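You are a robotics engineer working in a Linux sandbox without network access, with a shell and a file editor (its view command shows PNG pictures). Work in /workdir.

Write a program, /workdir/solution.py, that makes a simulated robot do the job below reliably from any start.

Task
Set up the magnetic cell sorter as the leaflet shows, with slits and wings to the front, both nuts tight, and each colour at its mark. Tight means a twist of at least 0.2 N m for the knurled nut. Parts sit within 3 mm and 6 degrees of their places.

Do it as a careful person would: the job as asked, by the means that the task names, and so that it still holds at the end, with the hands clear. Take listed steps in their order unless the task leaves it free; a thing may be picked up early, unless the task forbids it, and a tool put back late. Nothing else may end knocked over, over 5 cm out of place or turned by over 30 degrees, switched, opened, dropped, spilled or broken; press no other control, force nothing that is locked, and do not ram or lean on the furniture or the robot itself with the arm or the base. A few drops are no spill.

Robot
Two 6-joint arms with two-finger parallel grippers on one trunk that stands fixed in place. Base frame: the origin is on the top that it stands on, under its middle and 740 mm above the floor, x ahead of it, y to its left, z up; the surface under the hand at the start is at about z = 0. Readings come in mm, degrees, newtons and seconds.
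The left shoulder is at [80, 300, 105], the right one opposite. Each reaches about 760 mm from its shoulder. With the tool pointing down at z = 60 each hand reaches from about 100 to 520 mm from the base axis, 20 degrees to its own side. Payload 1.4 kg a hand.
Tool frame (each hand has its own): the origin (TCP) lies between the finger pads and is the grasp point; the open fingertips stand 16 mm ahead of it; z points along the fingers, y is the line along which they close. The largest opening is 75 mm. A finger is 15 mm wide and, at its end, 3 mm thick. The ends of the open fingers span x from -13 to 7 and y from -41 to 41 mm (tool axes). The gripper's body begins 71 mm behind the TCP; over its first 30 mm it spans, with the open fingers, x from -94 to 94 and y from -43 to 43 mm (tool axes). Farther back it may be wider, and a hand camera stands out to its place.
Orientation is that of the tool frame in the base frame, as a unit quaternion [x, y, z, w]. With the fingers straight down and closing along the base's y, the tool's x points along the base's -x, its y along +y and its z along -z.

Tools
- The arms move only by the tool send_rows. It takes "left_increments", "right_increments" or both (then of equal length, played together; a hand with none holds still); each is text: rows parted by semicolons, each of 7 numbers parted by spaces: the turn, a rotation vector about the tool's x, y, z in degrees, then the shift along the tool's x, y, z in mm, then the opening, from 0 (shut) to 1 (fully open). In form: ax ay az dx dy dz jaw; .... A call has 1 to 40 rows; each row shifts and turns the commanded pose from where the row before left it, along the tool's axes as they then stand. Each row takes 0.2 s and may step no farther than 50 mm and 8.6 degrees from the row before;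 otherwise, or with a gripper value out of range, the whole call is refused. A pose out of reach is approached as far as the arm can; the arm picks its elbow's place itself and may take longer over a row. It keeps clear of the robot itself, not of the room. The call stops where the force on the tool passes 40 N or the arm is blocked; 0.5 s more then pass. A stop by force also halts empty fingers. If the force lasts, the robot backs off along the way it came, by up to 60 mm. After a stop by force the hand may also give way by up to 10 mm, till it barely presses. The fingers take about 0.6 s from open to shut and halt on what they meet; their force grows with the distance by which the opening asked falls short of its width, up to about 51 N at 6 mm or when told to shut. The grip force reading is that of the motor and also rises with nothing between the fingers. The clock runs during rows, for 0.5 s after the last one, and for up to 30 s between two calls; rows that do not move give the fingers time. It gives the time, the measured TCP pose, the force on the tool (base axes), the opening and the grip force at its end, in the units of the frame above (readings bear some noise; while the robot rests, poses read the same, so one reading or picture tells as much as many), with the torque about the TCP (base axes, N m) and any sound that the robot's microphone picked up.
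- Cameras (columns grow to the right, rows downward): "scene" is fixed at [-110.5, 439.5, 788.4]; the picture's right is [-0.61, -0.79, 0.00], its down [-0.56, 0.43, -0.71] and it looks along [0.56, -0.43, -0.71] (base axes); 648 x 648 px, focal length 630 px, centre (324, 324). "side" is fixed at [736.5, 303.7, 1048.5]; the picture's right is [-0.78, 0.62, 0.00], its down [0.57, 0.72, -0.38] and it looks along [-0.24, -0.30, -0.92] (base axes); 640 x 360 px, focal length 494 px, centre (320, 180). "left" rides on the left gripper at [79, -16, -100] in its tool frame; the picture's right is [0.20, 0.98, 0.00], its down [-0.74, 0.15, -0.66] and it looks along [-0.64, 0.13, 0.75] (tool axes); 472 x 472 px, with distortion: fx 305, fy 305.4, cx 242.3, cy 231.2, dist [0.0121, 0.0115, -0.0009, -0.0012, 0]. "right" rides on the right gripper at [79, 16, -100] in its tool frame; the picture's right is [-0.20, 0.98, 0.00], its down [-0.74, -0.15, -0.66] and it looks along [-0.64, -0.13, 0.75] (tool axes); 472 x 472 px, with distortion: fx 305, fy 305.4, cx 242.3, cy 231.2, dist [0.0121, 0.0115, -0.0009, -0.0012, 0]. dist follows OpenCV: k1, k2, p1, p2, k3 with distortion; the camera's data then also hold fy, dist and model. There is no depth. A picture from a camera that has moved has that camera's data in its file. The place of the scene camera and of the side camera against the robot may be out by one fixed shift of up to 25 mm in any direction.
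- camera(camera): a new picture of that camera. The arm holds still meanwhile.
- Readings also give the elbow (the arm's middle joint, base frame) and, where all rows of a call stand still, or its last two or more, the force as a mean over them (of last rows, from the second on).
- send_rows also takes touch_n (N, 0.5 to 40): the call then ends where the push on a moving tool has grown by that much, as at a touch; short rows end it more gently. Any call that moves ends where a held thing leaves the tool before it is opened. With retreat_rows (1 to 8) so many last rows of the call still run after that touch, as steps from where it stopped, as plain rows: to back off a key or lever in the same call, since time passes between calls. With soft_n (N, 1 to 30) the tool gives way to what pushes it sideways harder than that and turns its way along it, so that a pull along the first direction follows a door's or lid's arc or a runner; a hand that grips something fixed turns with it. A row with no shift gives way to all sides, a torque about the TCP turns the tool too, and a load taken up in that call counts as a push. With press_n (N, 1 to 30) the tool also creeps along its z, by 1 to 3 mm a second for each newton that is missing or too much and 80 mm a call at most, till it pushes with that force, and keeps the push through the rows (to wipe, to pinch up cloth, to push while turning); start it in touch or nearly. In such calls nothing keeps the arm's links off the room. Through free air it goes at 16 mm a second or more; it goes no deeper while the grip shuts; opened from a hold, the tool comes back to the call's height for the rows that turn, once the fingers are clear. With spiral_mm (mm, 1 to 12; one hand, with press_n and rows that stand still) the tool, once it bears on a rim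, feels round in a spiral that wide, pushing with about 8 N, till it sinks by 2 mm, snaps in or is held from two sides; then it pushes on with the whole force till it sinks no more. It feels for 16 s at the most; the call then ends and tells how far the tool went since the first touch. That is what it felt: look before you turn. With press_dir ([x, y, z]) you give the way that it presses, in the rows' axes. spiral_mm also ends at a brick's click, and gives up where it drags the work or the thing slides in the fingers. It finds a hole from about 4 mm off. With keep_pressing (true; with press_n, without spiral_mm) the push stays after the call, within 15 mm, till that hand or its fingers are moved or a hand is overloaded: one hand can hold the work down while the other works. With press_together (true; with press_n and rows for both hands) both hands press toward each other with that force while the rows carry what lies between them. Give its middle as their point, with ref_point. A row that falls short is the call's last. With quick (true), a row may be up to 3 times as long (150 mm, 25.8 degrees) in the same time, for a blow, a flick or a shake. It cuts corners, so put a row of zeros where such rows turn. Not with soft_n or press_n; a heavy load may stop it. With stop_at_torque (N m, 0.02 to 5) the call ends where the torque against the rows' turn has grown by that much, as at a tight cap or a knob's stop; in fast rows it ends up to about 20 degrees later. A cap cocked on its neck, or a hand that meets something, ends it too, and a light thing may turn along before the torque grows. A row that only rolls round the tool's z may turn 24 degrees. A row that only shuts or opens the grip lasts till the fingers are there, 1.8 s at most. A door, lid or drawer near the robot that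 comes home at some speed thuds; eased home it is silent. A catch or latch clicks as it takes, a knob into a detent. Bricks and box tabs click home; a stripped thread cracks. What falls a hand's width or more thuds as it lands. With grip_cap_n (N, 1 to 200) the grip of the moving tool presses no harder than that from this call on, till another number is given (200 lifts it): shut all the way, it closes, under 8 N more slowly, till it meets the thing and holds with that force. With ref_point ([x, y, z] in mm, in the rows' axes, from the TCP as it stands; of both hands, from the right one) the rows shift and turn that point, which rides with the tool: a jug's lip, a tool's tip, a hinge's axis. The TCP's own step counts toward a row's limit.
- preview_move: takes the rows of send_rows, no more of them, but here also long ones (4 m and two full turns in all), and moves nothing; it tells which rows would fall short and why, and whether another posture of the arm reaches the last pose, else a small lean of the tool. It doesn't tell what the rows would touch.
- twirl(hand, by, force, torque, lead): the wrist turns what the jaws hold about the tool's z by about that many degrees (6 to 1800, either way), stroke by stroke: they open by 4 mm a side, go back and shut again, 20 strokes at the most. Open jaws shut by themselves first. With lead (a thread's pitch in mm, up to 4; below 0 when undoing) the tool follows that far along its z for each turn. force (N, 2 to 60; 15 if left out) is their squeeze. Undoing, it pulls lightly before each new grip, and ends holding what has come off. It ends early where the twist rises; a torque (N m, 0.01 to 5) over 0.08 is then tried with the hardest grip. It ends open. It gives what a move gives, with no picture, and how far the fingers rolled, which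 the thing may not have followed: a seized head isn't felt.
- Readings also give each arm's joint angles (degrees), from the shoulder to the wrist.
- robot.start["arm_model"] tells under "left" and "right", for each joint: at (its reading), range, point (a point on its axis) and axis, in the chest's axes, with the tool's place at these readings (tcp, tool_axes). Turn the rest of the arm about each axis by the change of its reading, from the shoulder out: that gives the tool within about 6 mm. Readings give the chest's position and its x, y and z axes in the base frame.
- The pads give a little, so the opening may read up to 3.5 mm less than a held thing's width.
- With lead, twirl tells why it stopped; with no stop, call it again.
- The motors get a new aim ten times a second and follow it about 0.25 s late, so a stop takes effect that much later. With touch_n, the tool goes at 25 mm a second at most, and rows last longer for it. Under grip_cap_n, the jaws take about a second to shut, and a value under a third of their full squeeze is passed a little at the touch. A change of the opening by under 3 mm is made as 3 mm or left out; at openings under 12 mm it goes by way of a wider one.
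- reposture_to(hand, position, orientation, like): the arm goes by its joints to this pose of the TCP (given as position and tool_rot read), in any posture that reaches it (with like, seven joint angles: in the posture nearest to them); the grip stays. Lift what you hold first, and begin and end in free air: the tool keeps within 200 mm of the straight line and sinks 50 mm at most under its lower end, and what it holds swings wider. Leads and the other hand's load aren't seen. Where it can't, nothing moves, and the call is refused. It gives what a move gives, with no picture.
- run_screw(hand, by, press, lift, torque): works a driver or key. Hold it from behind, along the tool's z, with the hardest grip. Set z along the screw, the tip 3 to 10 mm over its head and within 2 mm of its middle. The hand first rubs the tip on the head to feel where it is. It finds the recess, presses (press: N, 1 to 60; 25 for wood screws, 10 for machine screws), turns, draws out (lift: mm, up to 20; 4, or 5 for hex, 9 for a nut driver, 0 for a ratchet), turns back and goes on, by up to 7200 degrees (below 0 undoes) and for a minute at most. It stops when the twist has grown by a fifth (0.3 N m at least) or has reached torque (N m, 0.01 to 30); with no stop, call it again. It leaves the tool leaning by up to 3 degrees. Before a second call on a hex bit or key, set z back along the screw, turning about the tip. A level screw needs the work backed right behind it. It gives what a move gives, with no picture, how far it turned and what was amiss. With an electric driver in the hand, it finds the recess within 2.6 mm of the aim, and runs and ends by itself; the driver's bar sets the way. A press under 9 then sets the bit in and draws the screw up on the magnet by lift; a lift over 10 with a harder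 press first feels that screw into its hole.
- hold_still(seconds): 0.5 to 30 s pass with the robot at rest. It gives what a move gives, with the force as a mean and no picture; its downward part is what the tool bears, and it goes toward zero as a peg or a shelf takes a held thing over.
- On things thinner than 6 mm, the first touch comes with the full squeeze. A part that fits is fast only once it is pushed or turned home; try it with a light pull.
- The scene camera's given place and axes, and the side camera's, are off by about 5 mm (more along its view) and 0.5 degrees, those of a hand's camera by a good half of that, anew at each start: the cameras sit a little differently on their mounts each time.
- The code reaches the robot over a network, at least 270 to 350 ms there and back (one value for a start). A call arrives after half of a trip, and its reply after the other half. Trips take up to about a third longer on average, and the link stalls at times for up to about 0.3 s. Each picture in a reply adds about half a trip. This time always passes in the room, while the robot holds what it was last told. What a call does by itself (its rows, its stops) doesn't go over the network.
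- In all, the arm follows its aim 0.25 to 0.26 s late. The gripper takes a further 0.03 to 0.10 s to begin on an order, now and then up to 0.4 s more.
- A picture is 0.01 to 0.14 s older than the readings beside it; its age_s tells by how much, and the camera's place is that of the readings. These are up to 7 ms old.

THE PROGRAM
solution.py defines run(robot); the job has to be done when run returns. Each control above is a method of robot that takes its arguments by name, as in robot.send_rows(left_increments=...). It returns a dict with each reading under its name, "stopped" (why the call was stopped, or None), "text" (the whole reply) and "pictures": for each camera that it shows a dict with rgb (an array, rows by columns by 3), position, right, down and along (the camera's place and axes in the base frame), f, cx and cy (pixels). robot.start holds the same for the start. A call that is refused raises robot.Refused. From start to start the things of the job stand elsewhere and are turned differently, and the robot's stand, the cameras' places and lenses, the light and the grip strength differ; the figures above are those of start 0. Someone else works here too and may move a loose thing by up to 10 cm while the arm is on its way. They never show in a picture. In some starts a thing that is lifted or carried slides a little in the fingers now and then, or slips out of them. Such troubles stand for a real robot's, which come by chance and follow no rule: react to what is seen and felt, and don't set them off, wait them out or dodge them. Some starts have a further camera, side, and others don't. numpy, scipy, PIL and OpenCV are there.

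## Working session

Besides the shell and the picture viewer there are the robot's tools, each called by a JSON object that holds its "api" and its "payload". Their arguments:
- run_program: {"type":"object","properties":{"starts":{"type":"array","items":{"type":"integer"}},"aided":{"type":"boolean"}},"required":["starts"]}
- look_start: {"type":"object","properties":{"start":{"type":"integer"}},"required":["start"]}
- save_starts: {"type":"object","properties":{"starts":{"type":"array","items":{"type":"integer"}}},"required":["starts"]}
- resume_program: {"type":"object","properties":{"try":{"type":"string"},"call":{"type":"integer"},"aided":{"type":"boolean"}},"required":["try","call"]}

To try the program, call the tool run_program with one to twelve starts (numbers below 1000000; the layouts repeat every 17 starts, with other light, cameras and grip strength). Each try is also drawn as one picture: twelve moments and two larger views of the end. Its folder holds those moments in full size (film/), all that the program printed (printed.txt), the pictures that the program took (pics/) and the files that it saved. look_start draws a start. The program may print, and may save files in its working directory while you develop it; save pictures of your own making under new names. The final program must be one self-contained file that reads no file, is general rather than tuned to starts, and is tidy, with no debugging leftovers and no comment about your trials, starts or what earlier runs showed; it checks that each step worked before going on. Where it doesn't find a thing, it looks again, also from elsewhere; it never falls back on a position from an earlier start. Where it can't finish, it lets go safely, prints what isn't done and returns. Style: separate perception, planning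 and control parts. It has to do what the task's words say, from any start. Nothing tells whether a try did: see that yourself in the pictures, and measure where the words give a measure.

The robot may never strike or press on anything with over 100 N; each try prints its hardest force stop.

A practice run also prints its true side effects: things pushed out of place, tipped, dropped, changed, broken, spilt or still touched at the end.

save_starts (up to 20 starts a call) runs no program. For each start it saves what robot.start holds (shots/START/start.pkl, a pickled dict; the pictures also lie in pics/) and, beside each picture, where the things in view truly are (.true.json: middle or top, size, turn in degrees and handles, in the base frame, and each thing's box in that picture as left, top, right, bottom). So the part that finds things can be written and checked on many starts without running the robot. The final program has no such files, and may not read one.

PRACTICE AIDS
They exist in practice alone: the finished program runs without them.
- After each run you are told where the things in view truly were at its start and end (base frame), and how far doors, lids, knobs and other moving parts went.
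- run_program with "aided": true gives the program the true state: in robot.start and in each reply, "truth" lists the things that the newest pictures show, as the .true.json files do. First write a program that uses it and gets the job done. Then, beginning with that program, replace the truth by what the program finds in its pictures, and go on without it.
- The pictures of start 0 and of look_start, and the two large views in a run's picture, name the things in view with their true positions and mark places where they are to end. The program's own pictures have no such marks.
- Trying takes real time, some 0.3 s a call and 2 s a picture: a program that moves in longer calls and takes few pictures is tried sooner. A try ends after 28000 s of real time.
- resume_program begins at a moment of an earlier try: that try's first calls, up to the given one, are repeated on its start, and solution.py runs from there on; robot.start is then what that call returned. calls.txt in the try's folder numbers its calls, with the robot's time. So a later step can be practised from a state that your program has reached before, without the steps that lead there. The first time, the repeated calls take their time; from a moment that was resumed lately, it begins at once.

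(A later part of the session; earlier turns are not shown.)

```bash
cd /workdir; cat src/a_kin.py src/h_grips.py
```

```text
from collections import Counter
from contextlib import contextmanager
from functools import cached_property, lru_cache
from itertools import product
from typing import NamedTuple

import cv2
import numpy as np
from scipy.ndimage import map_coordinates, maximum_filter
from scipy.optimize import linear_sum_assignment
from scipy.sparse.csgraph import dijkstra
from scipy.spatial import ConvexHull
from scipy.spatial.transform import Rotation as Rot

UP = np.array([0.0, 0.0, 1.0])
HANDS = ("left", "right")


# ---------------------------------------------------------------- geometry

def other_than(hand):
    return HANDS[hand == "left"]


def unit(v):
    v = np.asarray(v, float)
    return v / np.linalg.norm(v, axis=-1, keepdims=True)


def wrap(deg):
    return (deg + 180.0) % 360.0 - 180.0


def axis_rot(axis, deg):
    """Rotation matrices about the coordinate axis 0, 1 or 2."""
    a = np.radians(np.asarray(deg, float))
    i, j = (axis + 1) % 3, (axis + 2) % 3
    R = np.zeros(a.shape + (3, 3))
    R[..., axis, axis] = 1.0
    R[..., i, i] = R[..., j, j] = np.cos(a)
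    R[..., j, i] = np.sin(a)
    R[..., i, j] = -np.sin(a)
    return R


def pose(R=None, p=(0.0, 0.0, 0.0)):
    """Homogeneous transforms; broadcasts over leading axes."""
    R = np.eye(3) if R is None else np.asarray(R, float)
    p = np.asarray(p, float)
    T = np.zeros(np.broadcast_shapes(R.shape[:-2], p.shape[:-1]) + (4, 4))
    T[..., :3, :3] = R
    T[..., :3, 3] = p
    T[..., 3, 3] = 1.0
    return T


def flat_pose(x, y, yaw, z=0.0):
    return pose(axis_rot(2, yaw), (x, y, z))


def inv(T):
    Rt = np.swapaxes(T[..., :3, :3], -1, -2)
    return pose(Rt, -(Rt @ T[..., :3, 3:])[..., 0])


def apply(T, pts):
    return np.asarray(pts, float) @ T[:3, :3].T + T[:3, 3]


def carry(T, pts):
    """A list of points under each of many transforms."""
    return pts @ np.swapaxes(T[..., :3, :3], -1, -2) + T[..., None, :3, 3]


def shifted(T, d):
    T = np.array(T, float)
    T[..., :3, 3] += d
    return T


def rotvec(R):
    return np.degrees(cv2.Rodrigues(np.ascontiguousarray(R[:3, :3]))[0].ravel())


def from_rotvec(deg):
    return cv2.Rodrigues(np.radians(np.asarray(deg, float)))[0]


def twist(v):
    return pose(from_rotvec(v[3:]), v[:3])


def untwist(T):
    return np.concatenate([T[:3, 3], rotvec(T)])


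def adjoint(T):
    """Carries a small motion (mm, degrees) from the frame T to the frame that T is given in."""
    A = np.zeros((6, 6))
    A[:3, :3] = A[3:, 3:] = T[:3, :3]
    x, y, z = np.radians(T[:3, 3])
    A[:3, 3:] = np.array([[0, -z, y], [z, 0, -x], [-y, x, 0]]) @ T[:3, :3]
    return A


def yaw_of(T):
    return float(np.degrees(np.arctan2(T[1, 0] - T[0, 1], T[0, 0] + T[1, 1])))


def read_pose(reply, hand):
    return pose(Rot.from_quat(reply[hand + "_tool_rot"]).as_matrix(), reply[hand + "_position"])


def tool_rot(heading, tilt):
    """Tool axes with level jaws, the fingers leaning from straight down toward the heading."""
    return axis_rot(2, heading) @ axis_rot(1, 180.0 - np.asarray(tilt, float))


def blend(A, B, s):
    return pose(A[:3, :3] @ from_rotvec(s * rotvec(A[:3, :3].T @ B[:3, :3])),
                (1 - s) * A[:3, 3] + s * B[:3, 3])


def planar(P):
    """Places on the table are also written as complex numbers, and turns as those of length one."""
    return P[..., 0] + 1j * P[..., 1]


def spatial(place, z=0.0):
    return np.stack(np.broadcast_arrays(np.real(place), np.imag(place), z), -1)


def lying_at(place, turn):
    return pose(axis_rot(2, np.angle(turn, deg=True)), spatial(place))


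# -------------------------------------------------------------- kinematics

class Kinematics:
    """One arm. Joints: swing, shoulder, elbow, pitch, yaw, roll, in degrees as read."""

    SHOULDER_OUT, UPPER, FORE, FORE_BEND = 20.0, 264.03, 252.24, 13.76
    WRIST, HAND, CRANK = 74.0, 166.3, 44.0
    LOW = np.array([-148.0, -88.0, 22.0, -88.0, 20.0, -118.0])
    HIGH = np.array([173.0, 118.0, 172.0, 88.0, 160.0, 118.0])

    def __init__(self, hand):
        self.sign = 1.0 if hand == "right" else -1.0
        self.root = np.array([60.0, -300.0 * self.sign, 105.0])

    def chain(self, q):
        """Shoulder, elbow, pitch joint and yaw joint as points, and the tool pose."""
        q = np.asarray(q, float)
        swing = axis_rot(2, self.sign * q[..., 0])
        shoulder = self.root + self.SHOULDER_OUT * swing[..., :, 0]
        elbow = shoulder + self.UPPER * (swing @ axis_rot(1, q[..., 1]))[..., :, 2]
        pitch = elbow + self.FORE * (swing @ axis_rot(1, q[..., 1] + q[..., 2] - self.FORE_BEND))[..., :, 2]
        R = swing @ axis_rot(1, q[..., 1] + q[..., 2] + q[..., 3])
        yaw = pitch + self.WRIST * R[..., :, 2]
        R = R @ axis_rot(0, self.sign * (q[..., 4] - 90.0)) @ axis_rot(2, self.sign * q[..., 5])
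        return shoulder, elbow, pitch, yaw, pose(R, yaw + self.HAND * R[..., :, 2] + self.CRANK * R[..., :, 0])

    def forward(self, q):
        return self.chain(q)[4]

    def axes(self, q):
        """A point on each joint's axis, the axes' directions, and the tool pose."""
        shoulder, elbow, pitch, yaw, T = self.chain(q)
        level = axis_rot(2, self.sign * q[0])[:, 1]
        across = np.cross(level, (yaw - pitch) / self.WRIST)
        return (np.array([self.root, shoulder, elbow, pitch, yaw, yaw]),
                np.array([self.sign * UP, level, level, level, self.sign * across, self.sign * T[:3, 2]]), T)

    def gravity(self, q, load=0.0):
        """Torque of the arm's weight and of a load (kg) about each joint, in N m."""
        at, along, T = self.axes(q)
        middles = np.array([(at[1] + at[2]) / 2, (at[2] + at[3]) / 2, (at[3] + 3 * at[4]) / 4,
                            apply(T, (-40.0, 0.0, -106.0)), T[:3, 3]])
        borne = np.array([1.47, 0.98, 0.47, 1.0, load]) * (np.array([1, 2, 3, 5, 5]) >= np.arange(6)[:, None])
        lever = borne @ middles - borne.sum(1)[:, None] * at
        return 9.81e-3 * (lever[:, 0] * along[:, 1] - lever[:, 1] * along[:, 0])

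    def inverse(self, T):
        """Joint angles, and the least room in degrees to a limit (negative: out of reach)."""
        R = T[..., :3, :3]
        w = T[..., :3, 3] - self.HAND * R[..., :, 2] - self.CRANK * R[..., :, 0] - self.root
        swing = np.degrees(np.arctan2(w[..., 1], w[..., 0]))
        L = axis_rot(2, -swing) @ R
        total = np.degrees(np.arctan2(L[..., 0, 2], L[..., 2, 2]))
        total = np.where(total < -45.0, total + 360.0, total)
        yaw = -np.degrees(np.arcsin(np.clip(L[..., 1, 2], -1, 1)))
        roll = np.degrees(np.arctan2(L[..., 1, 0], L[..., 1, 1]))
        r = np.hypot(w[..., 0], w[..., 1]) - self.SHOULDER_OUT - self.WRIST * np.sin(np.radians(total))
        h = w[..., 2] - self.WRIST * np.cos(np.radians(total))
        d = np.hypot(r, h)
        bend = np.arccos(np.clip((d * d - self.UPPER ** 2 - self.FORE ** 2) / (2 * self.UPPER * self.FORE), -1, 1))
        shoulder = np.degrees(np.arctan2(r, h) - np.arctan2(self.FORE * np.sin(bend), self.UPPER + self.FORE * np.cos(bend)))
        elbow = np.degrees(bend) + self.FORE_BEND
        q = np.stack([self.sign * swing, shoulder, elbow, total - shoulder - elbow,
                      90.0 + self.sign * yaw, self.sign * roll], -1)
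        return q, self.room(q)

    def room(self, q):
        return np.minimum(q - self.LOW, self.HIGH - q).min(-1)

    RADII = np.array([50, 55, 42, 42, 42, 42, 50, 45, 40, 40, 40, 40, 42, 38, 42, 33, 33, 48, 48, 30, 22, 22.0])
    STATIC, LIMB, WRIST_ON = slice(0, 6), slice(2, 17), slice(13, None)

    def spheres(self, q):
        """Middles of the spheres (of RADII) that cover the arm from its foot to its fingers, and the tool pose."""
        shoulder, elbow, pitch, yaw, T = self.chain(q)
        level = axis_rot(2, self.sign * np.asarray(q)[..., 0])[..., :, 1]
        bend = elbow + 0.057 * (pitch - elbow) + 0.231 * np.cross(pitch - elbow, level)
        motor = yaw + 68.0 * np.cross(yaw - pitch, level) / self.WRIST
        hand = np.array([(-44, 0, -135), (-44, 0, -100), (-41, -32, -72), (-41, 32, -72), (-12, 0, -20),
                         (35, 9 * self.sign, -121), (86, 17.5 * self.sign, -108)], float)
        points = ([shoulder * (1, 1, 0.35)] + [shoulder + s * (elbow - shoulder) for s in np.linspace(0, 1, 6)]
                  + [bend + s * (pitch - bend) for s in np.linspace(0, 1, 6)] + [yaw, motor])
        return np.concatenate([np.stack(points, -2), carry(T, hand)], -2), T


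# ------------------------------------------------------------ planning: grips

class Handling(NamedTuple):
    """How a kind of part is held and fitted."""
    width: float        # between the fingers
    force: float        # squeeze, N
    mass: float         # kg
    heights: tuple      # of the grip points on its upright axis
    depth: float        # how far it goes down once it has met its seat's mouth
    across: float       # how well it must be aimed, in mm and degrees
    turn: float


HANDLING = {
    "rack": Handling(38.0, 200.0, 0.05, (24.0, 31.0), FRAME_TOP - BASE_TOP, 0.8, 0.7),
    "bar": Handling(36.0, 200.0, 0.28, (16.0,), POST_TOP - POST_SHOULDER, 0.6, 0.45),
    "nut": Handling(26.0, 200.0, 0.05, (10.0,), POST_TOP - NUT_START, 0.6, 1.0),
    "tube": Handling(12.0, 20.0, 0.0, (58.0,), RACK_TOP - TUBE_SEAT, 0.6, 1.0),
    "column": Handling(16.0, 20.0, 0.0, (68.0,), COLUMN_NECK, 0.8, 1.2),
    "strainer": Handling(22.0, 14.0, 0.0, (19.0,), STRAINER_NECK, 0.7, 1.2),
}
SPARE = 15.0        # how much wider than a part the fingers open to take it
FINGER_END = np.array([(5.8, 0, 15.3), (-7.5, 0, 15.3)])
HAND_ENDS = np.array([(86, 0, -108, 26), (-87, 0, -62, 8), (-45, 0, -62, 8)], float)
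TILTS = np.array([-42, -36, -28, -20, -10, 0, 8, 15, 20, 25, 30, 35, 40, 44, 47.0])


def seat_on_stand(kind, index=0):
    """Where a part belongs, in the stand's frame."""
    x, top = slot_x(index), POST_SHOULDER + BAR_TOP
    return pose(p={"rack": (0, SEAT_Y, BASE_TOP), "tube": (x, SEAT_Y, BASE_TOP + TUBE_SEAT),
                   "bar": (0, POST_Y - BAR_HOLE_Y, POST_SHOULDER), "nut": ((2 * index - 1) * POST_X, POST_Y, NUT_START),
                   "column": (x, SEAT_Y, top - COLUMN_NECK),
                   "strainer": (x, SEAT_Y, top - COLUMN_NECK + COLUMN_TOP - STRAINER_NECK)}[kind])


def rise_for(kind):
    """How high over its seat a part is brought before it goes straight down."""
    return HANDLING[kind].depth + 12.0


def lift_for(thing):
    """How far a part must go straight up to be free."""
    holder = thing.parent
    if holder is None:
        return 30.0
    mouth = apply(holder.pose(), holder.shape.corners)[:, 2].max()
    return float(np.clip(mouth - thing.pose()[2, 3] + 10.0, 30.0, HANDLING[thing.kind].depth + 25.0))


def symmetries(kind):
    """Turns of a part about its upright axis that leave it as it is."""
    return pose(axis_rot(2, np.arange(0, 360, {"rack": 180, "bar": 360, "column": 360}.get(kind, 15))))


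def backed(T, distance):
    """Tool poses drawn back from a grip, upward and along the fingers."""
    return shifted(T, distance * unit(UP - T[..., :3, 2]))


class Grips(NamedTuple):
    """Ways to hold a part: tool poses in its frame, each with a cost."""
    poses: np.ndarray
    cost: np.ndarray

    def cheapest(self, extra, count):
        cost = self.cost + extra
        keep = np.argsort(cost)[:min(count, np.isfinite(cost).sum())]
        return Grips(self.poses[keep], cost[keep]), keep


def grips_for(thing, T, along=(0, -20, 20, -40, 40, -53, 53, -66, 66), tilts=TILTS):
    """The grips with level jaws for a part that rests at a pose; long parts are held at these distances `along`."""
    handling = HANDLING[thing.kind]
    axis = T[:3, 2] if thing.small else T[:3, 0]
    points = [(x, 0, h) for x in ((0,) if thing.small else along) for h in handling.heights]
    if abs(axis[2]) > 0.7:
        headings = yaw_of(T) + (np.arange(0, 360, 15) if thing.kind == "column" else np.zeros(1))
    else:
        headings = np.degrees(np.arctan2(axis[1], axis[0])) + np.array([0.0, 180.0])
    point, heading, tilt = (a.ravel() for a in np.meshgrid(np.arange(len(points)), headings, tilts))
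    local, R = np.array(points, float)[point], tool_rot(heading, tilt)
    tools = pose(R, apply(T, local) - 5.0 * R[:, :, 2])
    lowest = carry(tools, FINGER_END)[..., 2].min(1)
    tools = shifted(tools, -R[:, :, 2] * (np.maximum(T[2, 3] * (axis[2] > 0.7) + 2.5 - lowest, 0) / -R[:, 2, 2])[:, None])
    cost = ((tilt - 15.0) / 40.0) ** 2 + (local[:, 0] / 25.0) ** 2 * (2 * handling.mass + 0.05)
    tools = inv(T) @ tools
    clear = (thing.shape.distance(carry(tools, HAND_ENDS[:, :3])) > HAND_ENDS[:, 3]).all(1)
    return Grips(tools[clear], (cost + 0.05 * np.abs(local[:, 2] - handling.heights[0]))[clear])


def rate(arm, kind, T, grips, rise, room=None, taking=False, turning=True, grace=0.0):
    """For each grip, the least cost over a part's symmetries at poses T, and which symmetry gives it."""
    handling = HANDLING[kind]
    turned = symmetries(kind)[:None if turning else 1] @ grips.poses[:, None]
    upward = np.einsum("...i,gsij->...gsj", T[..., 2, :3], turned[..., :3, 1:3])
    level = np.nonzero((np.abs(upward[..., 0]) < 0.2) & (upward[..., 1] < 0.0))
    tools = T[level[:-2]] @ turned[level[-2:]]
    between = [] if room is None else [backed(tools, Planner.HOVER) if taking else shifted(tools, (0, 0, rise / 2))]
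    q, slack = arm.kin.inverse(inv(arm.foot) @ np.stack([tools, *between, shifted(tools, (0, 0, rise))]))
    slack = slack.min(0) - 20.0 * np.abs(tools[:, 2, 1]) - 14.0 * handling.mass + grace
    fit = slack > 3.5
    cost = np.where(fit, 4.0 / np.maximum(slack - 2.0, 1e-3) + ((q[0, :, 4] - 90) / 60) ** 2 + (q[0, :, 5] / 130) ** 2, np.inf)
    if room is not None and fit.any():
        opening = handling.width + (SPARE if taking else 9.0)
        gap = room.clearance(arm.hand, q[:, fit], opening, floor=6.0, alone=True).min(0) + grace
        cost[fit] += np.where(gap > 1.9, 8.0 / np.maximum(gap, 1.0), np.inf)
    costs = np.full(upward.shape[:-1], np.inf)
    costs[level] = cost
    return costs.min(-1), costs.argmin(-1)


class Move(NamedTuple):
    """One pick and put: the hand, the tool's pose in the part's frame, and where the part goes, on which support."""
    cost: float
    hand: str
    grip: np.ndarray
    goal: np.ndarray
    final: bool
    support: Thing = None


class Planner:
    """Chooses hand and grip to take a part to its seat, by way of the table if one grip does not do.

    `reserved` are (shape, pose) pairs where nothing may be laid down; `later` is the room when the seat is due.
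    """

    HOVER, LIFT, DETOUR = 55.0, 30.0, 1.0

    def __init__(self, world, thing, without=(), reserved=(), later=None):
        self.world, self.thing, self.kind = world, thing, thing.kind
        self.now = Room(world, [thing, *without])
        self.table = Room(world, [thing, *without], reserved) if reserved else self.now
        self.later, self.turns = later or self.table, symmetries(thing.kind)

    def takes(self, T, lift, room):
        """For each hand the grips that can take the part from T, and the symmetries that go with them."""
        grips, found = grips_for(self.thing, T), {}
        for hand, arm in self.world.arms.items():
            cost, turn = rate(arm, self.kind, T, grips, lift, room, True)
            some, keep = grips.cheapest(cost, len(cost))
            if len(keep):
                found[hand] = some, self.turns[turn[keep]]
        return found

    @cached_property
    def first_takes(self):
        return self.takes(self.thing.pose(), lift_for(self.thing), self.now)

    def direct(self, takes, goal, final):
        moves = []
        for hand, (grips, turns) in takes.items():
            rise, room = (rise_for(self.kind), self.later) if final else (self.LIFT, self.table)
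            put, turn = rate(self.world.arms[hand], self.kind, goal, grips, rise, room)
            cost = grips.cost + (2.0 if final else 1.0) * put
            k = cost.argmin()
            moves.append(Move(cost[k], hand, turns[k] @ grips.poses[k], goal @ self.turns[turn[k]] @ inv(turns[k]), final))
        return min((m for m in moves if np.isfinite(m.cost)), key=lambda m: m.cost, default=None)

    def postures(self):
        """How the part can rest on the table, each with the turns that make a difference."""
        found, T = [], self.thing.pose()
        if self.kind not in ("tube", "column"):
            found.append((np.eye(4), np.arange(0, {"bar": 360, "rack": 180}.get(self.kind, 1), 20)))
        if self.thing.small and T[2, 2] < 0.7:
            lying = T if T[2, 2] > -0.7 else pose(axis_rot(1, 90.0), self.thing.shape.drums[0][4] * UP)
            found.append((shifted(lying, -apply(lying, self.thing.shape.ball()[0]) * (1, 1, 0)), np.arange(0, 360, 30)))
        return found

    def free_places(self, posture, yaws):
        """Poses of the part on the bare table, well clear of everything else, each with a cost for crowding."""
        spots = np.mgrid[80:620:30, -620:620:30, 0:1].reshape(3, -1).T
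        reach = np.min([np.abs(planar(spots) - arm.root()) for arm in self.world.arms.values()], 0)
        spots = spots[(self.world.inland(spots) > 0) & (reach < 600.0)]
        places = (pose(axis_rot(2, yaws)[:, None], spots) @ posture).reshape(-1, 4, 4)
        points = carry(places, self.thing.shape.skin(20.0)) * (1, 1, 0)
        free = np.flatnonzero((self.world.inland(points).min(1) > 0) & (self.table.gaps(points) > 13.0))
        free = np.random.default_rng(0).permutation(free)[:450]
        return places[free], 40.0 / self.table.gaps(points[free], levels=slice(None))

    def detour(self, goal):
        """The first move of the cheapest way to the seat over places on the table; its cost is for the whole way.

        The room round a place is only checked once a way leads over it.
        """
        postures = self.postures()
        if not postures:
            return None
        places, crowded = (np.concatenate(some) for some in zip(*(self.free_places(*p) for p in postures)))
        grips = Grips(*(np.concatenate(some) for some in zip(*(grips_for(self.thing, T) for T, _ in postures))))

        def costs(T, rise, room=None, taking=False):
            return np.concatenate([rate(arm, self.kind, T, grips, rise, room, taking)[0] + grips.cost / 2
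                                   for arm in self.world.arms.values()], -1)

        end = 2.0 * costs(goal, rise_for(self.kind), self.later)
        if not len(places) or not np.isfinite(end).any():
            return None
        first = np.min([(rate(self.world.arms[hand], self.kind, places, Grips(some.poses[:60], None), self.LIFT)[0]
                         + some.cost[:60]).min(-1) for hand, (some, _) in self.first_takes.items()], 0)
        take = np.concatenate([costs(some, self.LIFT) for some in np.array_split(places, len(places) // 100 + 1)]) + 1.5
        put, checked, moves = take.copy(), set(), {}
        for _ in range(45):
            to_go, onward = end, np.full(len(end), -1)
            for _ in range(3):
                value = (take + to_go).min(1) + crowded + self.DETOUR
                via = put + value[:, None]
                onward = np.where(via.min(0) < to_go, via.argmin(0), onward)
                to_go = np.minimum(to_go, via.min(0))
            way = [(first + 1.5 * ~np.isin(np.arange(len(places)), list(moves)) + value).argmin()]
            if not np.isfinite(first[way[0]] + value[way[0]]):
                return None
            while len(way) < 4 and onward[(take[way[-1]] + to_go).argmin()] >= 0:
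                way.append(onward[(take[way[-1]] + to_go).argmin()])
            if way[0] not in moves:
                moves[way[0]] = self.direct(self.first_takes, places[way[0]], False)
                first[way[0]] = moves[way[0]].cost if moves[way[0]] else np.inf
            elif checked.issuperset(way):
                return moves[way[0]]._replace(cost=first[way[0]] + value[way[0]])
            for k in set(way) - checked if moves[way[0]] else ():
                take[k], put[k] = costs(places[k], self.LIFT, self.later, True), costs(places[k], self.LIFT, self.table)
                checked.add(k)
        return None

    def by_holder(self, goal):
        """A move to a free slot of the part's holder from which it can go to its seat; its cost is for both."""
        holder, moves = self.world.column_holder if self.kind == "column" else self.world.tube_holder, []
        taken = [t.local[0, 3] for t in self.world.known() if t.parent is holder]
        for slot in [holder_slot(self.kind, i) for i in range(4 if holder.known else 0)]:
            if all(abs(x - slot[0, 3]) > 10.0 for x in taken):
                first = self.direct(self.first_takes, holder.pose() @ slot, True)
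                second = first and self.direct(self.takes(first.goal, rise_for(self.kind), self.now), goal, True)
                if second:
                    moves.append(Move(first.cost / 2 + second.cost + self.DETOUR, first.hand, first.grip, slot, False, holder))
        return min(moves, key=lambda m: m.cost, default=None)

    def best(self, goal):
        """The next move toward the seat, or None."""
        move = self.direct(self.first_takes, goal, True)
        if self.first_takes and (move is None or move.cost > 13.0):
            first = (self.kind in HOLDER_FLOOR and self.by_holder(goal)) or self.detour(goal)
            if first is not None and (move is None or first.cost < move.cost):
                return first
        return move
```

```bash
cd /workdir; cat src/e_world.py
```

```text
# ----------------------------------------------- perception: the world model

SEATED = (0.4, 0.4, 0.3, 0.3, 0.3, 0.5)


def resting(shift, turn):
    """The doubt about a thing that lies flat on the table."""
    return (shift, shift, 0.02, 0.01, 0.01, turn)


def levelled(T, z=0.0):
    return flat_pose(*T[:2, 3], yaw_of(T), z)


class Belief:
    """A joint Gaussian over small corrections to everything that is estimated."""

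    SIZE = 260

    def __init__(self):
        self.P = np.zeros((self.SIZE, self.SIZE))
        self.owners, self.used = [], 0

    def add(self, owner, size):
        block = slice(self.used, self.used + size)
        self.owners.append((owner, block))
        self.used += size
        return block

    def zeros(self):
        return np.zeros((6, self.SIZE))

    def reset(self, block, sigma):
        self.P[block] = self.P[:, block] = 0
        self.widen(block, sigma)

    def widen(self, block, sigma):
        sigma = np.asarray(sigma, float)
        self.P[block, block] += np.diag(sigma ** 2) if sigma.ndim == 1 else sigma

    def replace(self, block, J):
        """The block's error becomes J times the present errors."""
        self.P[block] = J @ self.P
        self.P[:, block] = self.P @ J.T

    def update(self, measure, H, g):
        """Take in the likelihood exp(g'y - y'Hy/2), where measure() gives y and its Jacobian."""
        done = np.zeros(self.SIZE)
        for _ in range(4):
            y, J = measure()
            PJ = self.P @ J.T
            K = PJ @ np.linalg.inv(np.eye(len(H)) + H @ J @ PJ)
            step = K @ (g - H @ (y - J @ done)) - done
            for owner, block in self.owners:
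                owner.correct(step[block])
            done += step
            if np.abs(step).max() < 0.3:
                break
        self.P -= K @ H @ PJ.T
        self.P = (self.P + self.P.T) / 2


class FixedCamera:
    SIGMA = (14, 14, 14, 0.6, 0.6, 0.6)

    def __init__(self, belief, stated):
        self.belief, self.T, self.block = belief, stated, belief.add(self, 6)
        self.forget()

    def forget(self):
        self.belief.reset(self.block, self.SIGMA)

    def correct(self, step):
        self.T = self.T @ twist(step)

    def camera(self):
        J = self.belief.zeros()
        J[:, self.block] = adjoint(self.T)
        return self.T, J


class ArmModel:
    """Where an arm truly is: its readings plus the errors of its foot, its joints and its camera mount.

    Each joint has five error terms: offset, gain, give under weight, play, and a part that fades with posture.
    """

    MIDDLE = np.array([20.0, 20.0, 85.0, 60.0, 90.0, 0.0])
    USUAL = np.array([[0, 0.3, -1.0, 0.7, -0.2, 0], [0, 0.27, -0.12, 0, -0.1, 0], [0, 0.05, 0.27, 0.38, 0.6, 0],
                      [-0.11, -0.05, -0.02, -0.02, -0.04, -0.03], [0, 0, 0, 0, 0, 0]], float)
    SPREAD = np.array([[0.6, 0.8, 1.2, 1.8, 1.3, 2.4], [0.1, 0.3, 0.3, 0.4, 0.3, 0.1], [0, 0.1, 0.15, 0.3, 0.4, 0.2],
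                       [0.04, 0.03, 0.02, 0.03, 0.04, 0.04], [0.04, 0.04, 0.05, 0.07, 0.07, 0.07]], float)
    USUAL_FOOT, FOOT = (3.0, 0.0, -2.0, 0.0, -1.0, 0.0), (7, 3, 2.5, 0.25, 0.35, 0.3)
    MOUNT = (1.5, 1.5, 3.6, 0.25, 0.2, 0.2)
    PLAY = 0.13

    def __init__(self, belief, hand, reading, camera):
        self.belief, self.hand, self.kin = belief, hand, Kinematics(hand)
        root = pose(p=self.kin.root)
        self.foot, self.terms = root @ twist(self.USUAL_FOOT) @ inv(root), self.USUAL.copy()
        self.stated_mount = inv(reading) @ camera
        self.mount = self.stated_mount
        self.q, self.side = self.kin.inverse(reading)[0], np.zeros(6)
        self.width, self.load = 75.0, 0.0
        self.block = belief.add(self, 42)
        self.fading = slice(self.block.stop - 6, self.block.stop)
        self.forget()

    def forget(self):
        self.belief.reset(self.block, np.concatenate([self.FOOT, self.MOUNT, self.SPREAD.ravel()]))

    def correct(self, step):
        root = pose(p=self.kin.root)
        self.foot = self.foot @ root @ twist(step[:6]) @ inv(root)
        self.mount = self.mount @ twist(step[6:12])
        self.terms += step[12:].reshape(5, 6)

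    def side_after(self, path):
        """On which side of its play each joint stands after going through these joint angles."""
        side, q = self.side, self.q
        for to in path:
            side, q = np.clip(side + (to - q) / self.PLAY, -1, 1), to
        return side

    def moved(self, q, side):
        keep = np.exp(-np.linalg.norm(q - self.q) / 25.0)
        self.terms[4] *= keep
        self.belief.P[self.fading] *= keep
        self.belief.P[:, self.fading] *= keep
        self.belief.widen(self.fading, self.SPREAD[4] * np.sqrt(1 - keep ** 2))
        self.q, self.side = q, side

    def factors(self, q, side):
        return np.array([np.ones(6), (q - self.MIDDLE) / 57.3, self.kin.gravity(q, self.load), side, np.ones(6)])

    def error(self, q, side):
        return (self.terms * self.factors(q, side)).sum(0)

    def true_joints(self):
        return self.q + self.error(self.q, self.side)

    def reading_for(self, q):
        """What the joints read when they truly stand at q."""
        return q - self.error(q - self.terms[0], self.side)

    def pose(self):
        return self.foot @ self.kin.forward(self.true_joints())

    def root(self):
        """Where the arm's upright axis stands on the table."""
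        return planar(apply(self.foot, self.kin.root))

    def frame(self):
        """The tool's true pose, and how it moves (in the base frame) with each error."""
        factors = self.factors(self.q, self.side)
        at, along, T = self.kin.axes(self.q + (self.terms * factors).sum(0))
        screws = adjoint(self.foot) @ np.vstack([np.radians(np.cross(at, along)).T, along.T])
        J = self.belief.zeros()
        J[:, self.block] = np.hstack([adjoint(self.foot @ pose(p=self.kin.root)), np.zeros((6, 6))]
                                     + [screws * f for f in factors])
        return self.foot @ T, J

    def camera(self):
        T, J = self.frame()
        J[:, self.block.start + 6:self.block.start + 12] = adjoint(T @ self.mount)
        return T @ self.mount, J


class Thing:
    """A rigid thing whose pose is given in the frame of its parent: the table (None), a thing or an arm."""

    def __init__(self, belief, kind, shape, colour=None):
        self.belief, self.kind, self.shape, self.colour = belief, kind, shape, colour
        self.name = f"{colour} {kind}" if kind in ("tube", "strainer") else kind
        self.parent = self.local = self.origin = None
        self.seated, self.misses = False, 0
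        self.block = belief.add(self, 6)

    @property
    def known(self):
        return self.local is not None

    @property
    def small(self):
        return self.kind in ("tube", "strainer", "nut", "column")

    @property
    def held(self):
        return isinstance(self.parent, ArmModel) or (self.parent is not None and self.parent.held)

    def lineage(self):
        """The things that it rests on, from the table up, and itself."""
        return (self.parent.lineage() if isinstance(self.parent, Thing) else []) + [self]

    def middle(self):
        return apply(self.pose(), self.shape.ball()[0])

    def correct(self, step):
        if self.known and step.any():
            self.local = self.local @ twist(step)

    def pose(self):
        return self.local if self.parent is None else self.parent.pose() @ self.local

    def frame(self):
        T, J = (np.eye(4), self.belief.zeros()) if self.parent is None else self.parent.frame()
        T = T @ self.local
        J[:, self.block] = adjoint(T)
        return T, J

    def put(self, parent, local, sigma):
        """Start afresh from a pose; sigma is given along the parent's axes."""
        self.parent, self.local = parent, np.array(local, float)
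        self.belief.reset(self.block, np.zeros(6))
        self.loosen(sigma)

    def loosen(self, sigma):
        turn = adjoint(pose(self.local[:3, :3].T))
        self.belief.widen(self.block, turn @ np.diag(np.square(sigma, dtype=float)) @ turn.T)

    def hand_to(self, parent):
        """Keep the pose, but from now on move with another parent."""
        T, J = self.frame()
        P, JP = (np.eye(4), self.belief.zeros()) if parent is None else parent.frame()
        self.belief.replace(self.block, adjoint(inv(T)) @ (J - JP))
        self.parent, self.local = parent, inv(P) @ T


def relative(frame, of):
    """The pose of one frame in another, with the Jacobian along its own axes."""
    (C, JC), (T, JT) = frame(), of()
    return inv(C) @ T, adjoint(inv(T)) @ (JT - JC)


class Fit:
    """A shape's outline matched to the edges of a picture, from a pose A (camera frame) with covariance S."""

    NOISE, NUISANCE = 0.45, np.array([0.15, 0.15, 0.2, 0.35])

    def __init__(self, picture, shape, A, S, shown):
        self.picture, self.shape, self.A, self.shown = picture, shape, A, shown
        self.S = S + np.diag([1e-4] * 6)
        self.start, self.weight = A, np.zeros(0)
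        self.quality = self.count = self.share = self.surprise = 0.0
        if self.choose_points():
            doubt = self.doubt(self.S)
            if doubt > 1.3:
                doubt = self.search()
            for reach in [r for r in (9.0, 6.0, 4.0) if r < 3.5 * doubt] + [3.0, 2.0, 2.0]:
                if reach > 2.0 and not self.choose_points():
                    break
                self.refine(reach)

    def choose_points(self):
        points = self.shape.outline(inv(self.A)[:3, 3])
        self.points = points[self.shown(self.A, points[:, :3])]
        self.share = len(self.points) / max(len(points), 1)
        if len(self.points) < 8:
            self.quality = self.count = 0.0
            return False
        self.linearise()
        return True

    def linearise(self):
        R, P = self.A[:3, :3], self.points
        X = apply(self.A, P[:, :3])
        self.uv, self.n = self.picture.normals(X, P[:, 3:6] @ R.T, P[:, 6:9] @ R.T)
        self.J = self.slopes(X, P[:, :3], self.n)
        self.weight = P[:, 12] * np.clip(Shape.STEP * self.picture.f[0] / X[:, 2] / 3.0, 0.3, 1.3)

    def slopes(self, X, P, n):
        """Pixels moved along n for each small motion of the shape."""
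        nf = n * self.picture.f
        g = np.column_stack([nf / X[:, 2:], -(nf * X[:, :2]).sum(1) / X[:, 2] ** 2]) @ self.A[:3, :3]
        return np.hstack([g, np.radians(np.cross(P, g))])

    def doubt(self, S):
        return float(np.sqrt(np.percentile(((self.J @ S) * self.J).sum(1), 85)))

    def search(self):
        """Slide the outline over the picture to where it agrees best; gives the doubt that is left, in pixels."""
        middle = np.tile(self.points[:, :3].mean(0), (2, 1))
        J = self.slopes(apply(self.A, middle), middle, np.eye(2))
        spread = J @ self.S @ J.T + 0.5 * np.eye(2)
        radius = min(3.2 * np.sqrt(np.linalg.eigvalsh(spread)[1]), 40.0)
        steps = np.arange(-16, 17) * max(1.0, radius / 16)
        shifts = np.stack(np.meshgrid(steps, steps), -1).reshape(-1, 2)
        far = ((shifts @ np.linalg.inv(spread)) * shifts).sum(1)
        shifts, far = shifts[far < 11], far[far < 11]
        some = slice(None, None, len(self.uv) // 110 + 1)
        score = self.weight[some] @ self.picture.agreement(self.uv[some], self.n[some], self.points[some, 9:12], shifts)
        gain = self.S @ J.T @ np.linalg.inv(spread)
        self.A = self.A @ twist(gain @ shifts[(score / self.weight[some].sum() - 0.004 * far).argmax()])
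        return self.doubt(self.S - gain @ J @ self.S)

    def refine(self, reach):
        self.linearise()
        offset, clear, lighter = self.picture.edges(self.uv, self.n, self.points[:, 9:12], reach)
        J = np.column_stack([self.J, self.n, np.ones(len(offset)), lighter])
        prior = np.zeros((10, 10))
        prior[:6, :6], prior[6:, 6:] = np.linalg.inv(self.S), np.diag(self.NUISANCE ** -2)
        away = np.concatenate([untwist(inv(self.start) @ self.A), np.zeros(4)])
        x = np.zeros(10)
        for scale in (0.6, 0.35, 0.25):
            w = self.weight * clear / (1 + ((offset - J @ x) / (scale * reach)) ** 2) ** 1.5 / self.NOISE ** 2
            H, g = J.T @ (J * w[:, None]), J.T @ (w * offset)
            x = np.linalg.solve(H + prior, g - prior @ away)
        self.A = self.A @ twist(x[:6])
        self.residual, self.used = offset - J @ x, w
        self.count = self.weight @ (clear * (np.abs(self.residual) < 1.0))
        self.quality = self.count / self.weight.sum()
        self.surprise = float((away + x)[:6] @ prior[:6, :6] @ (away + x)[:6])
        spare = H[:6, 6:] @ np.linalg.inv((H + prior)[6:, 6:])
        self.H = H[:6, :6] - spare @ H[6:, :6]
        self.g = g[:6] - spare @ g[6:] - self.H @ x[:6]

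    def verdict(self, small):
        """True where the shape is there, False where it should show but does not, else None."""
        if self.quality > 0.55 and self.count > (7 if small else 25) and self.surprise < 22:
            return True
        if self.share > 0.5 and self.weight.sum() > (9 if small else 40) and (self.quality < 0.4 or self.surprise >= 22):
            return False
        return None

    def score(self):
        """Matched outline less unmatched outline."""
        return self.count * (2 - 1 / self.quality) if self.quality else -np.inf

    def likelihood(self):
        """Information and gradient about the fitted pose, allowing for flaws in the shape."""
        middle, radius = self.shape.ball()
        flaws = np.diag(np.square([0.12] * 3 + [min(0.4, 12.0 / radius)] * 3))
        depth = (middle - inv(self.A)[:3, 3]) * min(0.02, 0.5 / radius)
        flaws[:3, :3] += np.outer(depth, depth)
        soften = np.linalg.inv(np.eye(6) + self.H @ flaws)
        H = soften @ self.H
        return (H + H.T) / 2, soften @ self.g


class View:
    """A picture, and how the arms stood when it was taken."""

    def __init__(self, picture, stance):
        self.picture, self.name, self.stance, self.T = picture, picture.name, stance, picture.stated
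        self.verdict, self.screens = {}, []


class World:
    """The estimate of the arms, the cameras and the things on the table."""

    NUDGE = resting(3.0, 2.0)

    def __init__(self, start):
        self.belief = belief = Belief()
        pictures = {name: Picture(name, data) for name, data in start["pictures"].items()}
        self.arms = {hand: ArmModel(belief, hand, read_pose(start, hand), pictures[hand].stated) for hand in HANDS}
        self.cameras = {name: self.arms.get(name) or FixedCamera(belief, p.stated) for name, p in pictures.items()}
        self.greys = {}
        self.stand, self.rack = Thing(belief, "stand", stand_shape()), Thing(belief, "rack", rack_shape())
        self.bar = Thing(belief, "bar", bar_shape())
        self.nuts = [Thing(belief, "nut", nut_shape()) for _ in range(2)]
        self.tubes = [Thing(belief, "tube", tube_shape(c), c) for c in COLOURS]
        self.columns = [Thing(belief, "column", column_shape()) for _ in range(4)]
        self.strainers = [Thing(belief, "strainer", strainer_shape(c), c) for c in COLOURS]
        self.tube_holder = Thing(belief, "tube holder", holder_shape(-18.7, 18.7, 29.1))
        self.column_holder = Thing(belief, "column holder", holder_shape(-14.6, 21.3, 49.2))
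        self.spare_holder = Thing(belief, "spare holder", holder_shape(-19.0, 19.0, 16.0, True))
        self.leaflet = Thing(belief, "leaflet", leaflet_shape())
        self.things = [self.stand, self.bar, self.rack, self.column_holder, self.tube_holder, self.spare_holder,
                       *self.tubes, *self.strainers, *self.nuts, *self.columns, self.leaflet]
        self.ground = np.zeros((0, 3))
        self.table = np.array([(x, y, 0.0) for x in (40, 80) for y in (-280, 280)])
        for arm in self.arms.values():
            self.claim(arm.kin.spheres(arm.q)[0], 58.0)
            self.claim([arm.kin.root], 115.0)

    def claim(self, points, margin):
        """Count the room round these points as part of the work place."""
        ring = margin * axis_rot(2, np.arange(0, 360, 30))[:, :, 0]
        ground = np.vstack([self.ground, (np.asarray(points)[:, None] + ring).reshape(-1, 3)])
        self.ground = ground[ConvexHull(ground[:, :2]).vertices]

    def inland(self, points):
        """How far points lie inside what is known to be table."""
        edge = ConvexHull(self.table[:, :2]).equations
        return -(points[..., :2] @ edge[:, :2].T + edge[:, 2]).max(-1)

    def known(self):
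        return [t for t in self.things if t.known]

    def held_by(self, hand):
        return next((t for t in self.things if t.parent is self.arms[hand]), None)

    def view(self, name, data):
        picture = Picture(name, data)
        if name in self.arms:
            arm = self.arms[name]
            arm.moved(arm.kin.inverse(picture.stated @ inv(arm.stated_mount))[0], arm.side)
        view = View(picture, self.stance())
        view.T = self.cameras[name].camera()[0]
        grey = picture.table_colour(view.T)
        if grey is not None:
            self.greys[name] = grey
        picture.balance(self.greys.get(name, np.full(3, Picture.GREY)))
        return view

    def stance(self):
        return {hand: (arm.q, arm.side, arm.width, arm.load) for hand, arm in self.arms.items()}

    def assume(self, stance):
        for hand, (q, side, width, load) in stance.items():
            arm = self.arms[hand]
            arm.moved(q, side)
            arm.width, arm.load = width, load

    @contextmanager
    def meanwhile(self):
        """For work on earlier views; afterwards the arms' models stand as the arms do."""
        stance = self.stance()
        yield
        self.assume(stance)

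    def recall(self, view):
        """Put the arms' models back to how they stood for a view."""
        self.assume(view.stance)
        view.T = self.cameras[view.name].camera()[0]

    def screens(self, view):
        """Everything that can hide something in a view: (thing, shape, pose in the camera's frame)."""
        back = inv(view.T)
        found = [(t, t.shape, back @ t.pose()) for t in self.known()]
        for hand, arm in self.arms.items():
            found.append((arm, gripper_shape(round(arm.width)), back @ arm.pose()))
            if hand != view.name:
                found.append((arm, limb_shape(arm.kin, arm.true_joints()), back @ arm.foot))
        return [(owner, shape, inv(A), apply(A, shape.ball()[0]), shape.ball()[1]) for owner, shape, A in found]

    @staticmethod
    def clear(picture, screens, X, but=None):
        """Which points (camera frame) lie in the picture with nothing in front of them."""
        ok = picture.sees(X)
        rays, depth = unit(X), np.linalg.norm(X, axis=1)
        for owner, shape, back, middle, radius in screens:
            along = rays @ middle
            near = ok & (middle @ middle - along ** 2 < (radius + 3) ** 2) & (along - radius < depth)
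            if owner is not but and near.any():
                ok[near] = ~shape.hides(back[:3, 3], apply(back, X[near]), 1.0)
        return ok

    def shown(self, view, thing, screens):
        return lambda A, P: (self.clear(view.picture, screens, apply(A, P), thing)
                             & ~thing.shape.hides(inv(A)[:3, 3], P, -0.4))

    def fit(self, view, thing, screens, guess=None, sigma=np.zeros(6)):
        """Match a thing where it is believed to be, or else at a guessed pose in the base frame; sigma adds to the doubt."""
        camera = self.cameras[view.name].camera
        A, J = relative(camera, thing.frame if guess is None else lambda: (guess, self.belief.zeros()))
        S = 2.0 * J @ self.belief.P @ J.T
        if guess is not None:
            S[:2] = S[:, :2] = 0
        turn = adjoint(pose((view.T @ A)[:3, :3].T))
        return Fit(view.picture, thing.shape, A, S + turn @ np.diag(np.square(sigma, dtype=float)) @ turn.T,
                   self.shown(view, thing, screens))

    def verdict(self, view, thing, fit):
        """As the fit's own verdict, but a match with a like thing that is known to be there does not count."""
        middle = apply(view.T @ fit.A, thing.shape.ball()[0])
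        if any(t is not thing and t.name == thing.name and np.linalg.norm(t.middle() - middle) < 12.0 for t in self.known()):
            return False
        return fit.verdict(thing.small)

    def follow(self, view, thing, screens):
        """Match a thing where it is believed to be, or a little off that where it shows clearly that it was nudged."""
        fit = self.fit(view, thing, screens)
        if view.name in HANDS and thing.parent is None and fit.share > 0.3 and (fit.quality < 0.7 or fit.surprise > 14.0):
            wide = self.fit(view, thing, screens, sigma=self.NUDGE)
            if self.verdict(view, thing, wide) and wide.quality > max(0.7, fit.quality + (0.15 if fit.surprise < 14.0 else -0.05)):
                thing.loosen(self.NUDGE)
                return wide
        return fit

    def plausible(self, view, thing, fit):
        """Whether a match that was found without the belief's help agrees with it."""
        A, J = relative(self.cameras[view.name].camera, thing.frame)
        H, y = fit.likelihood()[0], untwist(inv(fit.A) @ A)
        return y @ np.linalg.solve(np.eye(6) + 2.0 * H @ J @ self.belief.P @ J.T, H @ y) < 25

    def accept(self, view, thing, fit):
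        camera = self.cameras[view.name].camera

        def measure():
            A, J = relative(camera, thing.frame)
            return untwist(inv(fit.A) @ A), J

        self.belief.update(measure, *fit.likelihood())
        view.T = camera()[0]

    def sight_fingers(self, view):
        """The open fingers tell how the hand's camera sits on its mount."""
        arm = self.arms.get(view.name)
        if arm is not None and arm.width > 74:
            A, J = relative(arm.camera, arm.frame)
            fit = Fit(view.picture, gripper_shape(75), A, 2.0 * J @ self.belief.P @ J.T,
                      lambda A, P: view.picture.sees(apply(A, P)))
            if fit.quality > 0.6:
                self.accept(view, arm, fit)

    def observe(self, view, things):
        """Take in what a view shows of these things; gives for each True (seen), False (not there) or None."""
        self.recall(view)
        verdict, screens = {}, None
        for thing in things:
            if thing.known:
                screens = screens or self.screens(view)
                fit = self.follow(view, thing, screens)
                verdict[thing] = self.verdict(view, thing, fit)
                if verdict[thing]:
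                    before = view.T
                    self.accept(view, thing, fit)
                    screens = screens if np.abs(untwist(inv(before) @ view.T)).max() < 0.3 else None
        return verdict
```

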